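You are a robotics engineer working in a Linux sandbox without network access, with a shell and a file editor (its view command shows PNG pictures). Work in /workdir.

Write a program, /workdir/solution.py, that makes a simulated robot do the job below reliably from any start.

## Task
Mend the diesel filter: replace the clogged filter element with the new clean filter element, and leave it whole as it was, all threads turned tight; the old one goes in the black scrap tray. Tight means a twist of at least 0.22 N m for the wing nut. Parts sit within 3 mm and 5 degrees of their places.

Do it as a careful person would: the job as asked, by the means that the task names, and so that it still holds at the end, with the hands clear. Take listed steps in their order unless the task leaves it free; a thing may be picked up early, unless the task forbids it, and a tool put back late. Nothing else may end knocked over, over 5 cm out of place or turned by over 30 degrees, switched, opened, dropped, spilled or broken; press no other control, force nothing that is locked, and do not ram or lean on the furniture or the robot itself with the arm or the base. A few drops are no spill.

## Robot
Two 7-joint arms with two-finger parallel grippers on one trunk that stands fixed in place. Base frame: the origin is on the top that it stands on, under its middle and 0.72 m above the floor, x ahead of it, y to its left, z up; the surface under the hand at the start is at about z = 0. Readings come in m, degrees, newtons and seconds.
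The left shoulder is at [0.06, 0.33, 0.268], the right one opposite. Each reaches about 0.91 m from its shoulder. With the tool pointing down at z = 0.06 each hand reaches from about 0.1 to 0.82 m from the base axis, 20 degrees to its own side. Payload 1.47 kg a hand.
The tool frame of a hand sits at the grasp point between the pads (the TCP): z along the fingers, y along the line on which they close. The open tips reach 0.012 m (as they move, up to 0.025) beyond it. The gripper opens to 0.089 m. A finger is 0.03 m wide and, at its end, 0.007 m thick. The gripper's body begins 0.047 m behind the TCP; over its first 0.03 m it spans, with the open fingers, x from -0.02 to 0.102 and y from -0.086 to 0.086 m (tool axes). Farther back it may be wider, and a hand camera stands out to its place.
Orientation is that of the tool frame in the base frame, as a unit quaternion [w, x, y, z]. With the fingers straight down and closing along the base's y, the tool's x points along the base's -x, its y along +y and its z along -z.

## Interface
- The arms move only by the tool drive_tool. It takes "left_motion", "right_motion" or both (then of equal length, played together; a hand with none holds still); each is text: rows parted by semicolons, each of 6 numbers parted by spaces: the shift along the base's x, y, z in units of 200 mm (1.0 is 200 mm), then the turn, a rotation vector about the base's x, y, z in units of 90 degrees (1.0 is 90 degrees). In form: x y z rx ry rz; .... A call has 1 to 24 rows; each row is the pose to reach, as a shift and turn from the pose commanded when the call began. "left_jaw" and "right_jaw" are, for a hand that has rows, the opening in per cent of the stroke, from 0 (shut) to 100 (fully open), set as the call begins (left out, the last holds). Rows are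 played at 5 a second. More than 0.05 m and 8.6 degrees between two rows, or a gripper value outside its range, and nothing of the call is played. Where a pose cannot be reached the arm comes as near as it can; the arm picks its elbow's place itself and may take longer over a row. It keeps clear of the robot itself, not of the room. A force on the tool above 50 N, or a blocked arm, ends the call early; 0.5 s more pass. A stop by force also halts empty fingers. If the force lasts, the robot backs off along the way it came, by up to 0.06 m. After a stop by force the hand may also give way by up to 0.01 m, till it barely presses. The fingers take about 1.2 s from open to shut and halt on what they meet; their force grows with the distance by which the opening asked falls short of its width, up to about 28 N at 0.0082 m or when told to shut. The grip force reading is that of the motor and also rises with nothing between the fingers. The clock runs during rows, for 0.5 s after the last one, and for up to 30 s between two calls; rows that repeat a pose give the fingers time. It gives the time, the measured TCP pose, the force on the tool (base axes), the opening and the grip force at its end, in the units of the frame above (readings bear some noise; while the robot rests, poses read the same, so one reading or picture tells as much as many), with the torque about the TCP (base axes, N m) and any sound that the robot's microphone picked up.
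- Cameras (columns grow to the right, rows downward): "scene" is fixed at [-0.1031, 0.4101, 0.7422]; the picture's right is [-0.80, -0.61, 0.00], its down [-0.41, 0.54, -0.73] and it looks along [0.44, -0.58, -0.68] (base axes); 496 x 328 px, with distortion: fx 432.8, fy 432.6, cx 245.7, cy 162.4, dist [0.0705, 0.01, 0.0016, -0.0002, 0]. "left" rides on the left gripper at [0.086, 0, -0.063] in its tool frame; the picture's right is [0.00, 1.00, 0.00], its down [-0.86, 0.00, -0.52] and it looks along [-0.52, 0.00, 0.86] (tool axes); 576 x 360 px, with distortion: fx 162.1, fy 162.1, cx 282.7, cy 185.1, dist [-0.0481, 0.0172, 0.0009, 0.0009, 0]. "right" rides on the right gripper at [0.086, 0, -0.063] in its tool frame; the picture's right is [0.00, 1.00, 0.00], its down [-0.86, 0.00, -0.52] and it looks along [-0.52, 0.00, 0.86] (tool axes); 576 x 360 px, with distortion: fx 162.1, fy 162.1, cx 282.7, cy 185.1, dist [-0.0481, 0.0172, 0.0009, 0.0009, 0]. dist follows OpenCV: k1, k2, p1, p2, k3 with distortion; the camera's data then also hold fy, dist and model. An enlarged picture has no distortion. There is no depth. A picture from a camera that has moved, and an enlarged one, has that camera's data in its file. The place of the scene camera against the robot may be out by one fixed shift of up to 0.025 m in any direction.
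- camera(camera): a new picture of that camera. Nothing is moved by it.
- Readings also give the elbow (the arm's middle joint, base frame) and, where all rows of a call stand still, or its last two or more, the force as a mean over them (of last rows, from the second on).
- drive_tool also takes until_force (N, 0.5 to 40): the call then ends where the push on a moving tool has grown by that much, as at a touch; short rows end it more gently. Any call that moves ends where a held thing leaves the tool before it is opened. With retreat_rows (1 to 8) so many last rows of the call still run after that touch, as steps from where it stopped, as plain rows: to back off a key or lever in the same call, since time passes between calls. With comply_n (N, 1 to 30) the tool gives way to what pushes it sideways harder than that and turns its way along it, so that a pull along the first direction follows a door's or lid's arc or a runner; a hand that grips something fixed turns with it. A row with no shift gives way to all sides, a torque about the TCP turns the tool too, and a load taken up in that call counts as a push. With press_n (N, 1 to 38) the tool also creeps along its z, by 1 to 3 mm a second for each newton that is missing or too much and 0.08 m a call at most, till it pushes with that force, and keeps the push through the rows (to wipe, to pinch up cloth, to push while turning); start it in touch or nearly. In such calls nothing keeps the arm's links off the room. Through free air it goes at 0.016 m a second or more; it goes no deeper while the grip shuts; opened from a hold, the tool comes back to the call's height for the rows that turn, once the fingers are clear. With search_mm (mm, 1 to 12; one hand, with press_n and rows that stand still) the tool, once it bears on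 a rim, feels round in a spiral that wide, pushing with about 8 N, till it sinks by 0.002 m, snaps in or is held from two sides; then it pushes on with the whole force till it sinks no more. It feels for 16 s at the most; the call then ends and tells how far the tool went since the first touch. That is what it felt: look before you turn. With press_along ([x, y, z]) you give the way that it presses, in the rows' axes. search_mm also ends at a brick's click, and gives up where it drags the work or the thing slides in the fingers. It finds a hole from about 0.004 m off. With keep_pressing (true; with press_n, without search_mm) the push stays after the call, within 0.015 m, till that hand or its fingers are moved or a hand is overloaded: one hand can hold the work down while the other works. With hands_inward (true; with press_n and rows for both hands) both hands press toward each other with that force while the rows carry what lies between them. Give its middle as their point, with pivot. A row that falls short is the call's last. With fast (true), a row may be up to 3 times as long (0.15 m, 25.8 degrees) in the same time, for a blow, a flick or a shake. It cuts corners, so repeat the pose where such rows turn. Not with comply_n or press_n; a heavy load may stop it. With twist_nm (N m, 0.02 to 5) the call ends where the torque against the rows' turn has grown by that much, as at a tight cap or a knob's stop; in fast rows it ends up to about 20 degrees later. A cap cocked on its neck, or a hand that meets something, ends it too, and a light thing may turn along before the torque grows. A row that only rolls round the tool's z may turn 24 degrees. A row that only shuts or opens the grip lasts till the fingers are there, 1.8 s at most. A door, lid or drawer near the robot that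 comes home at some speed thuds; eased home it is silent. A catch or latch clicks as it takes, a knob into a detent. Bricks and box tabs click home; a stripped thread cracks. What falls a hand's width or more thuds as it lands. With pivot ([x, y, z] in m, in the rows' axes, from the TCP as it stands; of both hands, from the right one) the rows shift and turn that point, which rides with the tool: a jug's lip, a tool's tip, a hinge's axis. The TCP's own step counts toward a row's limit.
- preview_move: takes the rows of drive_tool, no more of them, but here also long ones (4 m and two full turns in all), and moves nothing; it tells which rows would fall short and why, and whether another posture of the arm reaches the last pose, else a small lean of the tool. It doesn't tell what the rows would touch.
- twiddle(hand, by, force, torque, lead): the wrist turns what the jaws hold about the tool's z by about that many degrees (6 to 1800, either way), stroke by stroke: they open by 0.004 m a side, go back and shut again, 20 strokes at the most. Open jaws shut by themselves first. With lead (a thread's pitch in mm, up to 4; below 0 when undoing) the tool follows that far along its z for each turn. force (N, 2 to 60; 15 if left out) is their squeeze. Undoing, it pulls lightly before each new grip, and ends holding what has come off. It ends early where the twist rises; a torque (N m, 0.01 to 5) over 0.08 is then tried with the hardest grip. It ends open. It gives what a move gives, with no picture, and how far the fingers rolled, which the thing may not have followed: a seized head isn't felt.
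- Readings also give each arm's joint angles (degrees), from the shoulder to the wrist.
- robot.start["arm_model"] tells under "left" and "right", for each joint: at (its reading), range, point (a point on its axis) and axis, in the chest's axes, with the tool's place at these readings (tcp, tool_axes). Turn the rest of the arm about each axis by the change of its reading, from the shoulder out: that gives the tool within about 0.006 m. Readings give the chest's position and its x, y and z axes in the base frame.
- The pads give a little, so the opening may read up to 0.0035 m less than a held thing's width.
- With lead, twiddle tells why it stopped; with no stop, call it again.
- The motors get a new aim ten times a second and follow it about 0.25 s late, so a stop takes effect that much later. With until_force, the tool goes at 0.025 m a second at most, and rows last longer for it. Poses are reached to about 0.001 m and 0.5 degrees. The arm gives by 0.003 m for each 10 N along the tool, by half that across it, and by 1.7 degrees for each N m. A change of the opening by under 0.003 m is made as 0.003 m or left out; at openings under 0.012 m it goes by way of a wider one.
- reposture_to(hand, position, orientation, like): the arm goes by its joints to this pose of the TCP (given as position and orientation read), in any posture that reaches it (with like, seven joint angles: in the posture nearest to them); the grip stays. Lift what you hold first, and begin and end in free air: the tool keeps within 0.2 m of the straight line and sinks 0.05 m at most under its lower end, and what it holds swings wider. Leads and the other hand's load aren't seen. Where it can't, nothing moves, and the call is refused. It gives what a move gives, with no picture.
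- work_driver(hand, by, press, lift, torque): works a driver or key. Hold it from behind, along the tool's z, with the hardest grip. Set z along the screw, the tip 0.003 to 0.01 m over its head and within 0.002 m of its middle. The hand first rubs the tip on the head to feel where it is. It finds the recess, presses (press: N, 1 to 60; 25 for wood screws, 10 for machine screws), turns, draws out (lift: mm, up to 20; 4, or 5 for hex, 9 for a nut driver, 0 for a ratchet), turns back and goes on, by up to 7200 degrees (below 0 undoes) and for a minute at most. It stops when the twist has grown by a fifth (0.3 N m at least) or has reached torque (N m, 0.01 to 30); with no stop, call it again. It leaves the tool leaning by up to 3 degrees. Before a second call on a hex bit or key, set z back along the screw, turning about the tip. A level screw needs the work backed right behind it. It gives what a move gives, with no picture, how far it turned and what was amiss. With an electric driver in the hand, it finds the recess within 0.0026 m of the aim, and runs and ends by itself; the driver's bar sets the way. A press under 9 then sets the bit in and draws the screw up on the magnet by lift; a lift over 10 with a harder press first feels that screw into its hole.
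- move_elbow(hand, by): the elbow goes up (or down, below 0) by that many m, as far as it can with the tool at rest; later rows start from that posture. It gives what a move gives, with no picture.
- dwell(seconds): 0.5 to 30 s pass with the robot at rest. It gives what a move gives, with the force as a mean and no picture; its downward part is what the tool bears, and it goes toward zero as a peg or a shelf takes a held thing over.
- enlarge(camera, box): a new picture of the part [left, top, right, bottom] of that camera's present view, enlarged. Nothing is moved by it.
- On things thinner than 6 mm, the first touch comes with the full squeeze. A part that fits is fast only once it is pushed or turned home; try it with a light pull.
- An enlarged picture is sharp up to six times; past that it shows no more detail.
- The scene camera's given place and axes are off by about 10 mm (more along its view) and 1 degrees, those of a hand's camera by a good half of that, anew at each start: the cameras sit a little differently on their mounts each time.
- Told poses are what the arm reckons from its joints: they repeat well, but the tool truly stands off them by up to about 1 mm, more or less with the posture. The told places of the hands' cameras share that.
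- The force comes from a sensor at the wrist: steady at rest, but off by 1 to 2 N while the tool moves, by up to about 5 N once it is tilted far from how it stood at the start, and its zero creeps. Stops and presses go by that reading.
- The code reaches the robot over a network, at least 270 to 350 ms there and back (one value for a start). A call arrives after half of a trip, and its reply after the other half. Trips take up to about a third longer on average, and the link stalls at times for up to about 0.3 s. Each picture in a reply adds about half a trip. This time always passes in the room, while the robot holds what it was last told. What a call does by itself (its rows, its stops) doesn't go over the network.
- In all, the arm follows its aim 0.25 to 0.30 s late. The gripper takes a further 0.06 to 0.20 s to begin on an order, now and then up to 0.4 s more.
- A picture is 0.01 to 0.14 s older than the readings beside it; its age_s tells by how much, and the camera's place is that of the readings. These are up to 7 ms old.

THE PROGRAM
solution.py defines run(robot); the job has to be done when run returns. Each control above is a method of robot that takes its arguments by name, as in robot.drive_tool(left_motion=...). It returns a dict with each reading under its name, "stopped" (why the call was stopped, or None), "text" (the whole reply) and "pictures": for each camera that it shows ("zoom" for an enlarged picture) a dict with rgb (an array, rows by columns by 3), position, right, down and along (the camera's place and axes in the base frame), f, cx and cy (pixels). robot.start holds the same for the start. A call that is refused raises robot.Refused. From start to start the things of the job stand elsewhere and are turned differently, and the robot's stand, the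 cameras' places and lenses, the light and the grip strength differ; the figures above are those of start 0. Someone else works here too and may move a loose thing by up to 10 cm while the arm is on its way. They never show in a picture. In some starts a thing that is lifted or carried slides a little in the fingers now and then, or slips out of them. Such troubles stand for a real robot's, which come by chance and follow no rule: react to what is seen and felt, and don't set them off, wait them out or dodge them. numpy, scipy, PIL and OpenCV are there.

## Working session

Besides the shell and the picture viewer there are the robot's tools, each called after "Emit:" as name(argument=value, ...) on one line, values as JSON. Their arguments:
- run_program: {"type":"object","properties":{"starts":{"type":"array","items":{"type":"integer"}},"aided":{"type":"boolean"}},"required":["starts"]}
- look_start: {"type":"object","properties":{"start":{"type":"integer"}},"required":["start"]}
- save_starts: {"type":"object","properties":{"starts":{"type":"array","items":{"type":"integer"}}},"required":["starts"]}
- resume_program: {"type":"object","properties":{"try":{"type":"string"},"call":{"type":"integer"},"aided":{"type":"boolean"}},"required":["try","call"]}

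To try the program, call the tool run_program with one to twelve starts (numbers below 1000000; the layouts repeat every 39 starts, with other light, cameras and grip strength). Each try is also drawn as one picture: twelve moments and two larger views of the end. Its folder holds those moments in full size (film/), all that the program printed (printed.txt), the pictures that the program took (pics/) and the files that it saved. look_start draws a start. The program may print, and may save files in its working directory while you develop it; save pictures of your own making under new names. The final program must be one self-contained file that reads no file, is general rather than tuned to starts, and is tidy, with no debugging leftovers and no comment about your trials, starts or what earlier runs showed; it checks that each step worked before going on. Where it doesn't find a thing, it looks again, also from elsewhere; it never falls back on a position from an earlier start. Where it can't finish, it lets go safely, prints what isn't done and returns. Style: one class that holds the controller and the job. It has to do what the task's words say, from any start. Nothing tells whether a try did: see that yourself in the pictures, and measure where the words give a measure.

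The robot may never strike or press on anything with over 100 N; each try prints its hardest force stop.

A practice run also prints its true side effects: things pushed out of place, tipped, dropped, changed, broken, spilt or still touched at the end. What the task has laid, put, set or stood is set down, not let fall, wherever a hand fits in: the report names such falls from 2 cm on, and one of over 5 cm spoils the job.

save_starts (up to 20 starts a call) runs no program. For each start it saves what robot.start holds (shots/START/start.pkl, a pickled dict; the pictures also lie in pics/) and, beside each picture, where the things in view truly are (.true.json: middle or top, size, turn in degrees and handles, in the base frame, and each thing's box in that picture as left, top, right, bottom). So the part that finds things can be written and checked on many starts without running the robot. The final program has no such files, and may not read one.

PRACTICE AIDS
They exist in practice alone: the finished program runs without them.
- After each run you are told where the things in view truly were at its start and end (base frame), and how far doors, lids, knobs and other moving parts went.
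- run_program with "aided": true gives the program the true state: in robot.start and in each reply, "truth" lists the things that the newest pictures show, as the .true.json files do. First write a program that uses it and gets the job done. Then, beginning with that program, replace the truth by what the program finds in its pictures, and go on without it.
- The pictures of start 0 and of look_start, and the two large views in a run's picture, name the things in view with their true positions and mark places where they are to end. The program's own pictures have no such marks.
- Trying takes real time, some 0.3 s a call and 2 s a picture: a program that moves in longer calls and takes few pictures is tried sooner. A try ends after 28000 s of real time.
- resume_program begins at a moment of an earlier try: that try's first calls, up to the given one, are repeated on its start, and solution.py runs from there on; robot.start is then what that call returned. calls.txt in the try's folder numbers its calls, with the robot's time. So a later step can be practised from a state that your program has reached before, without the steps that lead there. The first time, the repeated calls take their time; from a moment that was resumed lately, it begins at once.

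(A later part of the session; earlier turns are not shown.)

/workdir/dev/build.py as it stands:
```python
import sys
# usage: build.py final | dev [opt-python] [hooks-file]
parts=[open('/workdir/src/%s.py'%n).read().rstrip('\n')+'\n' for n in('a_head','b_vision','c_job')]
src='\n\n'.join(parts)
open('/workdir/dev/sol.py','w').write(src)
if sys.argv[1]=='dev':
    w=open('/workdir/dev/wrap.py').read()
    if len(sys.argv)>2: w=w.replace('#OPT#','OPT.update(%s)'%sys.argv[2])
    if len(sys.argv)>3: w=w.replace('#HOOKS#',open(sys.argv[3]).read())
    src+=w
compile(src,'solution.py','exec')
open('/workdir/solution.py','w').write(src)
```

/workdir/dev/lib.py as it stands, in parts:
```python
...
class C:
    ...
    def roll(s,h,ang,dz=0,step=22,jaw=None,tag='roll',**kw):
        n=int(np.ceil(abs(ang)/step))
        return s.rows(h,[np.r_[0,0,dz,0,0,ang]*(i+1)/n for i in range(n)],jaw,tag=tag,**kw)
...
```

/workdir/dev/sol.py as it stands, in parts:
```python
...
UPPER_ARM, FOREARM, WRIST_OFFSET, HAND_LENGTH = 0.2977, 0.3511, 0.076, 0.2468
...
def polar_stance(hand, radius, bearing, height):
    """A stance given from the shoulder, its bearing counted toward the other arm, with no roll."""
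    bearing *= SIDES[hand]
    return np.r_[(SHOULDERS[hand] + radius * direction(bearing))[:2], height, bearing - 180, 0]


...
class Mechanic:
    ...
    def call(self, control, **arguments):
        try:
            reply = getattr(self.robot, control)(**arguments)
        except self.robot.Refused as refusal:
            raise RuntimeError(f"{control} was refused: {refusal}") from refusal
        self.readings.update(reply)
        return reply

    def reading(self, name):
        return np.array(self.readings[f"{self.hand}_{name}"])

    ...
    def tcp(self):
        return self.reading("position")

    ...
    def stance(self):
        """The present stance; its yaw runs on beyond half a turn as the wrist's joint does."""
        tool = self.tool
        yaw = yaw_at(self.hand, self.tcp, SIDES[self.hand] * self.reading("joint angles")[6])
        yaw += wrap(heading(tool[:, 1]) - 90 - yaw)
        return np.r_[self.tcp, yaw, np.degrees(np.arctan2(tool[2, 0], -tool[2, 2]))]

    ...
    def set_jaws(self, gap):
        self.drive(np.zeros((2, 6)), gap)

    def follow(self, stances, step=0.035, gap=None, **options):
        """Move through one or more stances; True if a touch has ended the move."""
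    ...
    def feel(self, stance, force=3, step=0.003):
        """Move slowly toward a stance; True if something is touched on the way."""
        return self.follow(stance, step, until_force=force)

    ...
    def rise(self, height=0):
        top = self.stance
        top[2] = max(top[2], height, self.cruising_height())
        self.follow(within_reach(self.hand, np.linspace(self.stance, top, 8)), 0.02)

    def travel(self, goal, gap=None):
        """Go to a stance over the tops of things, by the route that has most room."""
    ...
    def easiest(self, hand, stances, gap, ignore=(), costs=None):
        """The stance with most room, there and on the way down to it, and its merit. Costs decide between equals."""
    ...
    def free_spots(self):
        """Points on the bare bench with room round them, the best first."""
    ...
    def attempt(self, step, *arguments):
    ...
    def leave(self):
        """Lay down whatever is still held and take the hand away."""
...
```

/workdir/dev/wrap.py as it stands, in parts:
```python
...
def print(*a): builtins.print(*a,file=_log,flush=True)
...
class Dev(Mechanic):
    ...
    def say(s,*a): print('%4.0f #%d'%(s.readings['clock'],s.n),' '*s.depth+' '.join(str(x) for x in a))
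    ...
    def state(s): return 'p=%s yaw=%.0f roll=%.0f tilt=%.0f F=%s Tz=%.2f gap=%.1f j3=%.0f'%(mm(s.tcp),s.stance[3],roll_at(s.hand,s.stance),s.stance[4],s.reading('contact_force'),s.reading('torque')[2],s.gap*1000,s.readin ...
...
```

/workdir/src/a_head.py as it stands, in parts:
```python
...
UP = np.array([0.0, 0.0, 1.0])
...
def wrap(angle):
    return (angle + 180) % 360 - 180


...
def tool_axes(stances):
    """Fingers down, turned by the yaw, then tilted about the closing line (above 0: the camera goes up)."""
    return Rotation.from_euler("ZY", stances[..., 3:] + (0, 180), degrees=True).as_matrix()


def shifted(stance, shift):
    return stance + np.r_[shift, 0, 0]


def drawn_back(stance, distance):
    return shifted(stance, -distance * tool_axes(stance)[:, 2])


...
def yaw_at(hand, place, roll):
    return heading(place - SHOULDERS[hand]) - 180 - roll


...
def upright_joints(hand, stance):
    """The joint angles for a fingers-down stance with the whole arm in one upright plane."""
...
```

View /workdir/dev/m.png

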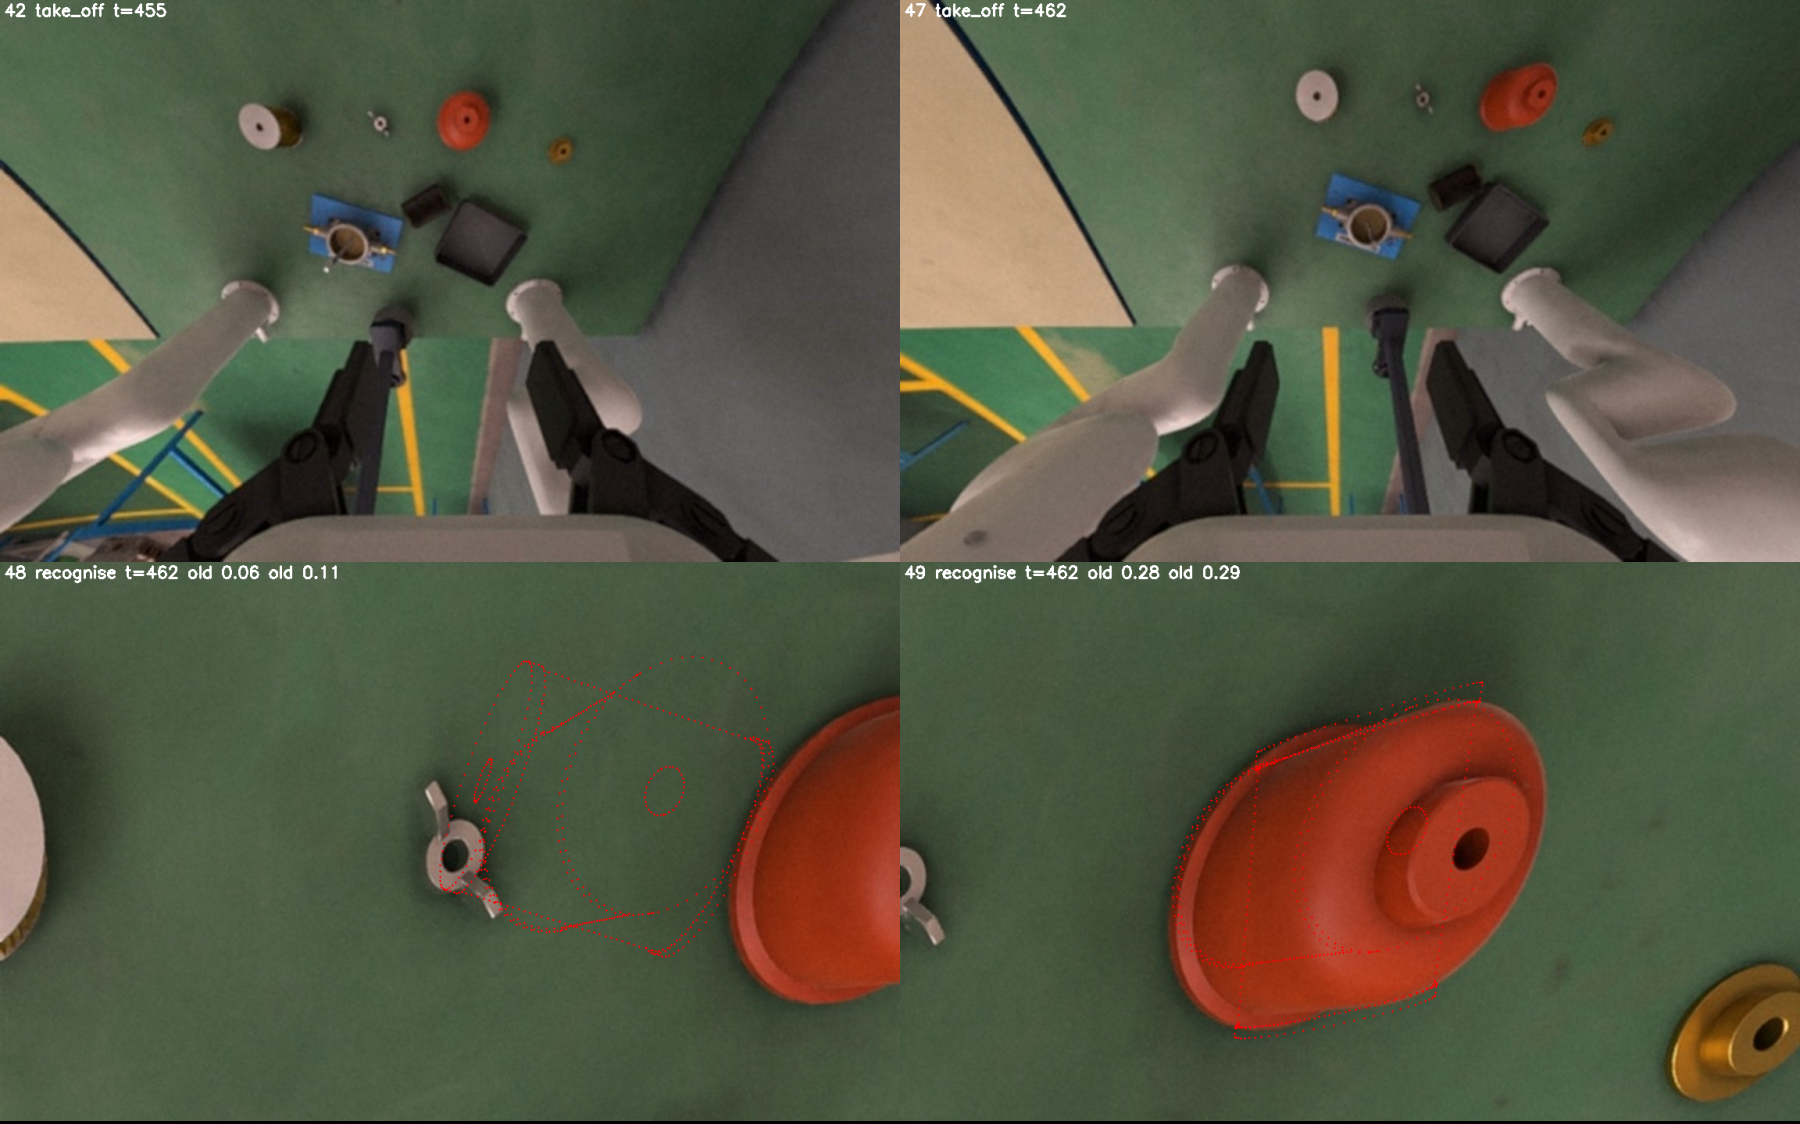

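```bash
cd /workdir && cat > dev/h_tips.py <<'E'
    def swing_to(s,stance):
        j=upright_joints(s.hand,stance); j[5]-=stance[4]; j=wrap(j)
        o=np.roll(Rotation.from_matrix(tool_axes(stance)).as_quat(),1)
        s.call("reposture_to",hand=s.hand,position=stance[:3].tolist(),orientation=o.tolist(),like=j.tolist())
        s.say('swung',s.state(),s.reading('joint angles'),'like',j)
    def touch(s,st):
        st=st.copy(); st[2]=0.045; s.follow(st); st[2]=0.0
        for k in range(2):
            s.feel(st,2,0.001); s.call('dwell',seconds=0.5); s.say('TOUCH',s.state(),s.reading('joint angles'))
            s.follow(shifted(s.stance,0.004*UP))
        st[2]=0.045; s.follow(st)
    def test(s):
        s.attempt(s.get_ready); s.attempt(s.survey)
        spots=s.free_spots(); c=np.array([np.r_[p[:2],0.03,yaw_at(s.hand,p,0),60] for p in spots])
        st,m=s.easiest(s.hand,c,0.07); st[4]=0; st[2]=0.06
        s.travel(st)
        for gap in (0.0,0.02,0.04,0.046,0.056,0.07,0.088):
            s.set_jaws(gap); s.touch(st)
        s.set_jaws(0.046)
        for tilt in (-15,-25,-30,-34):
            st[4]=tilt; st[2]=0.06; s.follow(st); s.touch(st)
        st[4]=0; s.follow(st); s.rise()
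        st[2]=0.13; st[4]=60; s.swing_to(st); s.call('camera',camera='scene'); s.touch(st); s.call('camera',camera='scene')
        s.follow(drawn_back(s.stance,0.055)); s.say('back',s.reading('joint angles')); s.follow(np.r_[s.tcp[:2],0.13,st[3:]]); s.say('up',s.reading('joint angles'))
        st=s.stance; st[2]=0.205; st[4]=0; s.swing_to(st)
        s.leave()
E
python3 dev/build.py dev "dict(jpg=1,main='test')" dev/h_tips.py; grep -h "fit.* old " runs/020_*/log.txt | grep -E "\[[-0-9. ]* [0-9]\.[0-9]\] y" | cut -c1-120 | head -20
```

```text
 412 #213      fit[38] old ok s=0.75 c=1.01 [484.1 -421.1 3.7] y0 t0 err=[-0.0 -0.2 -0.8] tilt=0
 457 #240      fit[38] old ok s=0.62 c=1.01 [326.9 -363.0 4.0] y-0 t0 err=[-1.3 0.9 -0.5] tilt=0
 499 #261      fit[47] old ok s=0.71 c=1.00 [142.9 -124.8 4.0] y-0 t0 err=[-0.1 -0.8 -0.5] tilt=0
 428 #230      fit[39] old ok s=0.75 c=1.01 [252.8 -451.7 4.5] y-0 t0 err=[-0.3 0.3 -0.0] tilt=0
 436 #224      fit[39] old ok s=0.58 c=1.00 [207.5 -196.5 3.8] y-0 t0 err=[0.3 0.5 -0.7] tilt=0
 447 #226      fit[38] old ok s=0.76 c=1.01 [377.9 -478.1 4.6] y-0 t1 err=[0.6 0.1 0.1] tilt=0
 478 #253      fit[45] old ok s=0.45 c=1.00 [198.3 -143.3 0.0] y0 t0 err=[0.3 0.7 -4.5] tilt=0
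 486 #247      fit[38] old ok s=0.68 c=0.70 [169.4 -64.6 4.4] y-0 t0 err=[-0.6 -0.5 -0.1] tilt=0
 478 #246      fit[45] old ok s=0.62 c=1.00 [14.1 -150.7 3.4] y-0 t0 err=[-0.8 1.4 -1.1] tilt=0
 476 #244      fit[43] old ok s=0.78 c=1.00 [73.2 -174.9 3.8] y0 t0 err=[-0.9 0.1 -0.7] tilt=0
```

Emit:
run_program(starts=[0,15], aided=true)

```text
start 0: the program ran to its end; ended at 272 s after 153 calls; force stops 0; side effects: none; picture: runs/023_start0/film.png
truly, at the start (base frame, m): filter bowl middle [0.197, 0.002, 0.076], turned -107.0 degrees; clean filter element middle [0.344, 0.205, 0.038], turned 158.0 degrees; filter lid middle [0.197, 0.002, 0.091], turned -107.0 degrees; wing nut middle [0.197, 0.002, 0.147], turned -107.0 degrees; scrap top [0.273, -0.27, 0.004], turned -109.0 degrees; leaflet middle [0.632, -0.092, 0.133], turned -88.0 degrees; black scrap tray middle [0.273, -0.27, 0.02], turned -109.0 degrees
truly, at the end (base frame, m): filter bowl middle [0.197, 0.002, 0.076], turned -107.0 degrees; clean filter element middle [0.344, 0.205, 0.038], turned 158.0 degrees; filter lid middle [0.197, 0.002, 0.091], turned -107.0 degrees; wing nut middle [0.197, 0.002, 0.147], turned -107.0 degrees; scrap top [0.273, -0.27, 0.004], turned -109.0 degrees; leaflet middle [0.632, -0.092, 0.133], turned -88.0 degrees

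start 15: the program ran to its end; ended at 274 s after 152 calls; force stops 0; side effects: none; picture: runs/023_start15/film.png
truly, at the start (base frame, m): filter bowl middle [0.171, -0.006, 0.076], turned -134.0 degrees; clean filter element middle [0.335, 0.15, 0.038], turned 2.0 degrees; filter lid middle [0.171, -0.006, 0.091], turned -134.0 degrees; wing nut middle [0.171, -0.006, 0.147], turned -134.0 degrees; scrap top [0.254, -0.297, 0.004], turned -94.0 degrees; leaflet middle [0.571, 0.079, 0.133], turned -96.0 degrees; black scrap tray middle [0.254, -0.297, 0.02], turned -94.0 degrees
truly, at the end (base frame, m): filter bowl middle [0.171, -0.006, 0.076], turned -134.0 degrees; clean filter element middle [0.335, 0.15, 0.038], turned 2.0 degrees; filter lid middle [0.171, -0.006, 0.091], turned -134.0 degrees; wing nut middle [0.171, -0.006, 0.147], turned -134.0 degrees; scrap top [0.254, -0.297, 0.004], turned -94.0 degrees; leaflet middle [0.571, 0.079, 0.133], turned -96.0 degrees
```

```bash
cd /workdir && for s in 0 15; do grep -E "[0-9] TOUCH|swung|back \[|up \[|FAIL|STOP|Trace|Error" runs/023_start$s/log.txt | grep -v feel | awk 'NR%2==0 || /swung|back|up/' | cut -c10-170; done
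```

```text
TOUCH p=[419.9 90.0 24.4] yaw=-130 roll=-0 tilt=-0 F=[0.2 0.2 0.1] Tz=0.01 gap=0.0 j3=14 [ 36.1  33.2  14.3 108.2 -11.6  40.1   7.4]
TOUCH p=[420.5 89.9 25.4] yaw=-131 roll=0 tilt=0 F=[ 0.1 -0.1  0.5] Tz=0.00 gap=20.0 j3=14 [ 36.4  33.1  14.  108.3 -11.9  40.    8.1]
TOUCH p=[420.4 90.6 24.3] yaw=-131 roll=0 tilt=0 F=[-0.1 -0.1 -0.1] Tz=0.00 gap=40.0 j3=14 [ 36.4  33.3  14.  108.2 -12.   39.9   8. ]
TOUCH p=[419.8 90.1 23.7] yaw=-131 roll=0 tilt=0 F=[ 0.2 -0.1  0. ] Tz=0.01 gap=46.0 j3=14 [ 36.3  33.2  14.1 108.4 -12.1  39.7   8.1]
TOUCH p=[420.3 90.4 22.0] yaw=-130 roll=-0 tilt=0 F=[0.1 0.2 0.1] Tz=0.00 gap=55.9 j3=14 [ 36.4  33.5  14.  108.3 -12.2  39.6   8.1]
TOUCH p=[420.2 90.3 18.7] yaw=-130 roll=-0 tilt=0 F=[0.  0.  0.4] Tz=0.01 gap=69.9 j3=14 [ 36.4  33.9  14.  108.3 -12.3  39.2   8.2]
TOUCH p=[419.9 90.1 12.8] yaw=-131 roll=-0 tilt=-0 F=[ 0.4 -0.4  0.2] Tz=-0.01 gap=88.1 j3=14 [ 36.5  34.7  13.9 108.  -12.5  39.1   8.3]
 TOUCH p=[419.7 90.3 26.9] yaw=-130 roll=-0 tilt=-15 F=[-0.1  0.   0.1] Tz=0.01 gap=45.5 j3=14 [ 38.5  42.9  14.1  88.9 -10.7  64.9   6.6]
 TOUCH p=[419.8 90.2 27.8] yaw=-130 roll=-0 tilt=-25 F=[0.2 0.2 0.5] Tz=-0.01 gap=45.5 j3=14 [ 40.6  52.   13.5  72.7 -10.   81.5   5.6]
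 TOUCH p=[419.9 89.7 28.1] yaw=-130 roll=-0 tilt=-30 F=[0.2 0.  0.4] Tz=0.00 gap=45.5 j3=13 [ 42.2  57.8  12.9  62.7 -10.   90.6   5.2]
 TOUCH p=[420.1 90.4 27.9] yaw=-131 roll=0 tilt=-34 F=[ 0.4 -0.3  0.5] Tz=-0.03 gap=45.5 j3=12 [43.5 64.2 12.3 51.5 -9.5 99.2  4.6]
 swung p=[419.5 89.4 129.7] yaw=-130 roll=-0 tilt=60 F=[ 0.4 -0.2  0.3] Tz=0.07 gap=45.5 j3=2 [ 48.1  24.4   1.5 146.2   0.5 -50.5  -1. ] like [ 49.4  24.5   0. 
 TOUCH p=[419.7 90.8 24.7] yaw=-130 roll=-0 tilt=60 F=[ 0.  -0.1  0.9] Tz=0.01 gap=45.5 j3=2 [ 47.6  46.9   1.8 137.4  -0.1 -64.2  -1.5]
 back [ 47.4  35.5   2.4 150.7   0.9 -66.6  -1.5]
 up [ 46.7  20.3   3.  155.5   1.1 -55.6  -1.3]
 swung p=[388.7 53.1 204.8] yaw=-131 roll=0 tilt=-0 F=[0.3 0.1 0.5] Tz=0.01 gap=45.5 j3=-1 [ 50.1   7.9  -0.7 111.3   0.   60.9   0. ] like [ 49.4   7.8   0.  11
TOUCH p=[399.2 50.7 24.6] yaw=-132 roll=0 tilt=0 F=[0.  0.  0.2] Tz=0.02 gap=0.0 j3=12 [ 36.4  26.4  12.  119.3  -8.9  35.    6.5]
TOUCH p=[400.3 50.1 25.6] yaw=-132 roll=0 tilt=-0 F=[-0.1 -0.1 -0.4] Tz=0.01 gap=20.0 j3=12 [ 36.1  26.5  12.2 119.   -9.   35.6   6.2]
TOUCH p=[400.3 50.1 24.5] yaw=-132 roll=0 tilt=-0 F=[-0.4  0.1 -0.3] Tz=0.01 gap=40.0 j3=12 [ 36.1  26.6  12.2 119.1  -9.1  35.4   6.3]
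TOUCH p=[400.1 50.0 23.9] yaw=-132 roll=0 tilt=0 F=[ 0.   0.  -0.2] Tz=0.00 gap=46.0 j3=12 [ 35.7  26.5  12.4 119.4  -8.8  34.7   6. ]
TOUCH p=[399.9 50.2 22.0] yaw=-132 roll=0 tilt=0 F=[-0.1  0.1 -0.2] Tz=0.00 gap=56.0 j3=12 [ 36.2  26.8  12.1 119.2  -9.5  34.9   6.7]
TOUCH p=[400.1 49.9 19.0] yaw=-132 roll=0 tilt=0 F=[-0.3 -0.1  0.3] Tz=0.00 gap=70.0 j3=12 [ 36.2  27.3  12.1 119.2  -9.8  34.5   6.9]
TOUCH p=[400.0 49.5 13.0] yaw=-132 roll=-0 tilt=0 F=[-0.2  0.2  0.5] Tz=0.01 gap=88.0 j3=12 [ 36.2  28.   12.  119.3 -10.1  33.7   7.1]
 TOUCH p=[400.1 50.1 26.7] yaw=-132 roll=0 tilt=-15 F=[-0.3  0.8  0.1] Tz=0.03 gap=46.0 j3=13 [ 37.   35.1  12.8 102.   -8.2  59.    5.6]
 TOUCH p=[399.9 50.4 27.8] yaw=-132 roll=0 tilt=-25 F=[-0.7  0.2 -0.3] Tz=0.05 gap=46.0 j3=12 [38.6 42.9 12.3 88.7 -8.  74.3  5.5]
 TOUCH p=[400.3 50.6 27.8] yaw=-132 roll=-0 tilt=-30 F=[-0.5  0.7  0.3] Tz=0.07 gap=46.0 j3=12 [39.6 47.8 12.  80.7 -8.  82.5  5.1]
 TOUCH p=[399.9 49.8 27.9] yaw=-132 roll=0 tilt=-34 F=[-0.8  0.5  0.3] Tz=0.08 gap=46.0 j3=12 [40.4 51.9 11.7 74.2 -8.  89.1  5. ]
 swung p=[399.8 50.2 129.9] yaw=-132 roll=-0 tilt=60 F=[-0.9  1.  -0.4] Tz=-0.20 gap=46.0 j3=3 [ 45.8  20.9   2.7 154.5   0.7 -55.2  -1.4] like [ 48.2  20.9   0.
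 TOUCH p=[400.3 49.7 25.1] yaw=-132 roll=-0 tilt=60 F=[-0.6  1.   0.5] Tz=-0.16 gap=46.0 j3=1 [ 47.4  46.1   0.6 144.9  -0.3 -71.   -0.5]
 back [ 47.   34.3   1.  158.2  -0.2 -72.5  -0.6]
 up [ 47.3  17.5   1.8 163.4   1.6 -61.   -1.1]
 swung p=[367.7 14.5 205.6] yaw=-132 roll=0 tilt=0 F=[-0.6  0.7  0. ] Tz=-0.01 gap=46.0 j3=-0 [ 48.6  -0.2  -0.2 121.1  -0.2  59.    0.5] like [ 48.2  -0.2   0. 
```

```bash
cd /workdir && cp -r src src_v2 && cat > dev/t12.py <<'E'
import sys; sys.path.insert(0,'/workdir/dev')
from sol import *
np.set_printoptions(precision=0,suppress=True,linewidth=200)
def d(a): return np.array([np.sin(np.radians(a)),np.cos(np.radians(a))])
def fk(j):
    e=UPPER_ARM*d(j[1]+10.2); w=e+FOREARM*d(j[1]+j[3]-12.8); h=j[1]+j[3]+j[5]
    return w+WRIST_OFFSET*d(h-90)+HAND_LENGTH*d(h)+(0,0.268)
for r in (0.42,0.5,0.58):
  for z0,z1 in ((0.205,0.18),(0.25,0.18),(0.25,0.25)):
    js=[]
    for z,t in((z0,0),(z1,60)):
        s=polar_stance('right',r,40,z); s[4]=t; j=upright_joints('right',s); j[5]-=t; js.append(wrap(j))
    print(r,z0,z1,[tuple((1000*fk(js[0]+(js[1]-js[0])*k)).round().astype(int).tolist()) for k in np.linspace(0,1,5)],js[1])
E
python3 dev/t12.py; cat dev/ed.py
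```

```text
0.42 0.205 0.18 [(420, 205), (456, 165), (469, 147), (457, 153), (420, 180)] [ 40.  -3.   0. 174.   0. -51.   0.]
0.42 0.25 0.18 [(420, 250), (463, 196), (478, 165), (463, 160), (420, 180)] [ 40.  -3.   0. 174.   0. -51.   0.]
0.42 0.25 0.25 [(420, 250), (447, 228), (458, 222), (450, 231), (420, 250)] [ 40. -26.   0. 174.   0. -27.   0.]
0.5 0.205 0.18 [(500, 205), (535, 167), (547, 150), (536, 155), (500, 180)] [ 40.   8.   0. 159.   0. -46.   0.]
0.5 0.25 0.18 [(500, 250), (541, 198), (556, 169), (542, 163), (500, 180)] [ 40.   8.   0. 159.   0. -46.   0.]
0.5 0.25 0.25 [(500, 250), (530, 226), (542, 219), (533, 228), (500, 250)] [ 40.  -8.   0. 158.   0. -30.   0.]
0.58 0.205 0.18 [(580, 205), (615, 169), (629, 154), (617, 158), (580, 180)] [ 40.  17.   0. 143.   0. -40.   0.]
0.58 0.25 0.18 [(580, 250), (622, 201), (637, 173), (623, 166), (580, 180)] [ 40.  17.   0. 143.   0. -40.   0.]
0.58 0.25 0.25 [(580, 250), (613, 227), (626, 220), (616, 228), (580, 250)] [ 40.   5.   0. 142.   0. -28.   0.]
def edit(path,*pairs):
    s=open(path).read()
    for a,b in pairs:
        assert s.count(a)==1,(s.count(a),a)
        s=s.replace(a,b)
    open(path,'w').write(s)
```

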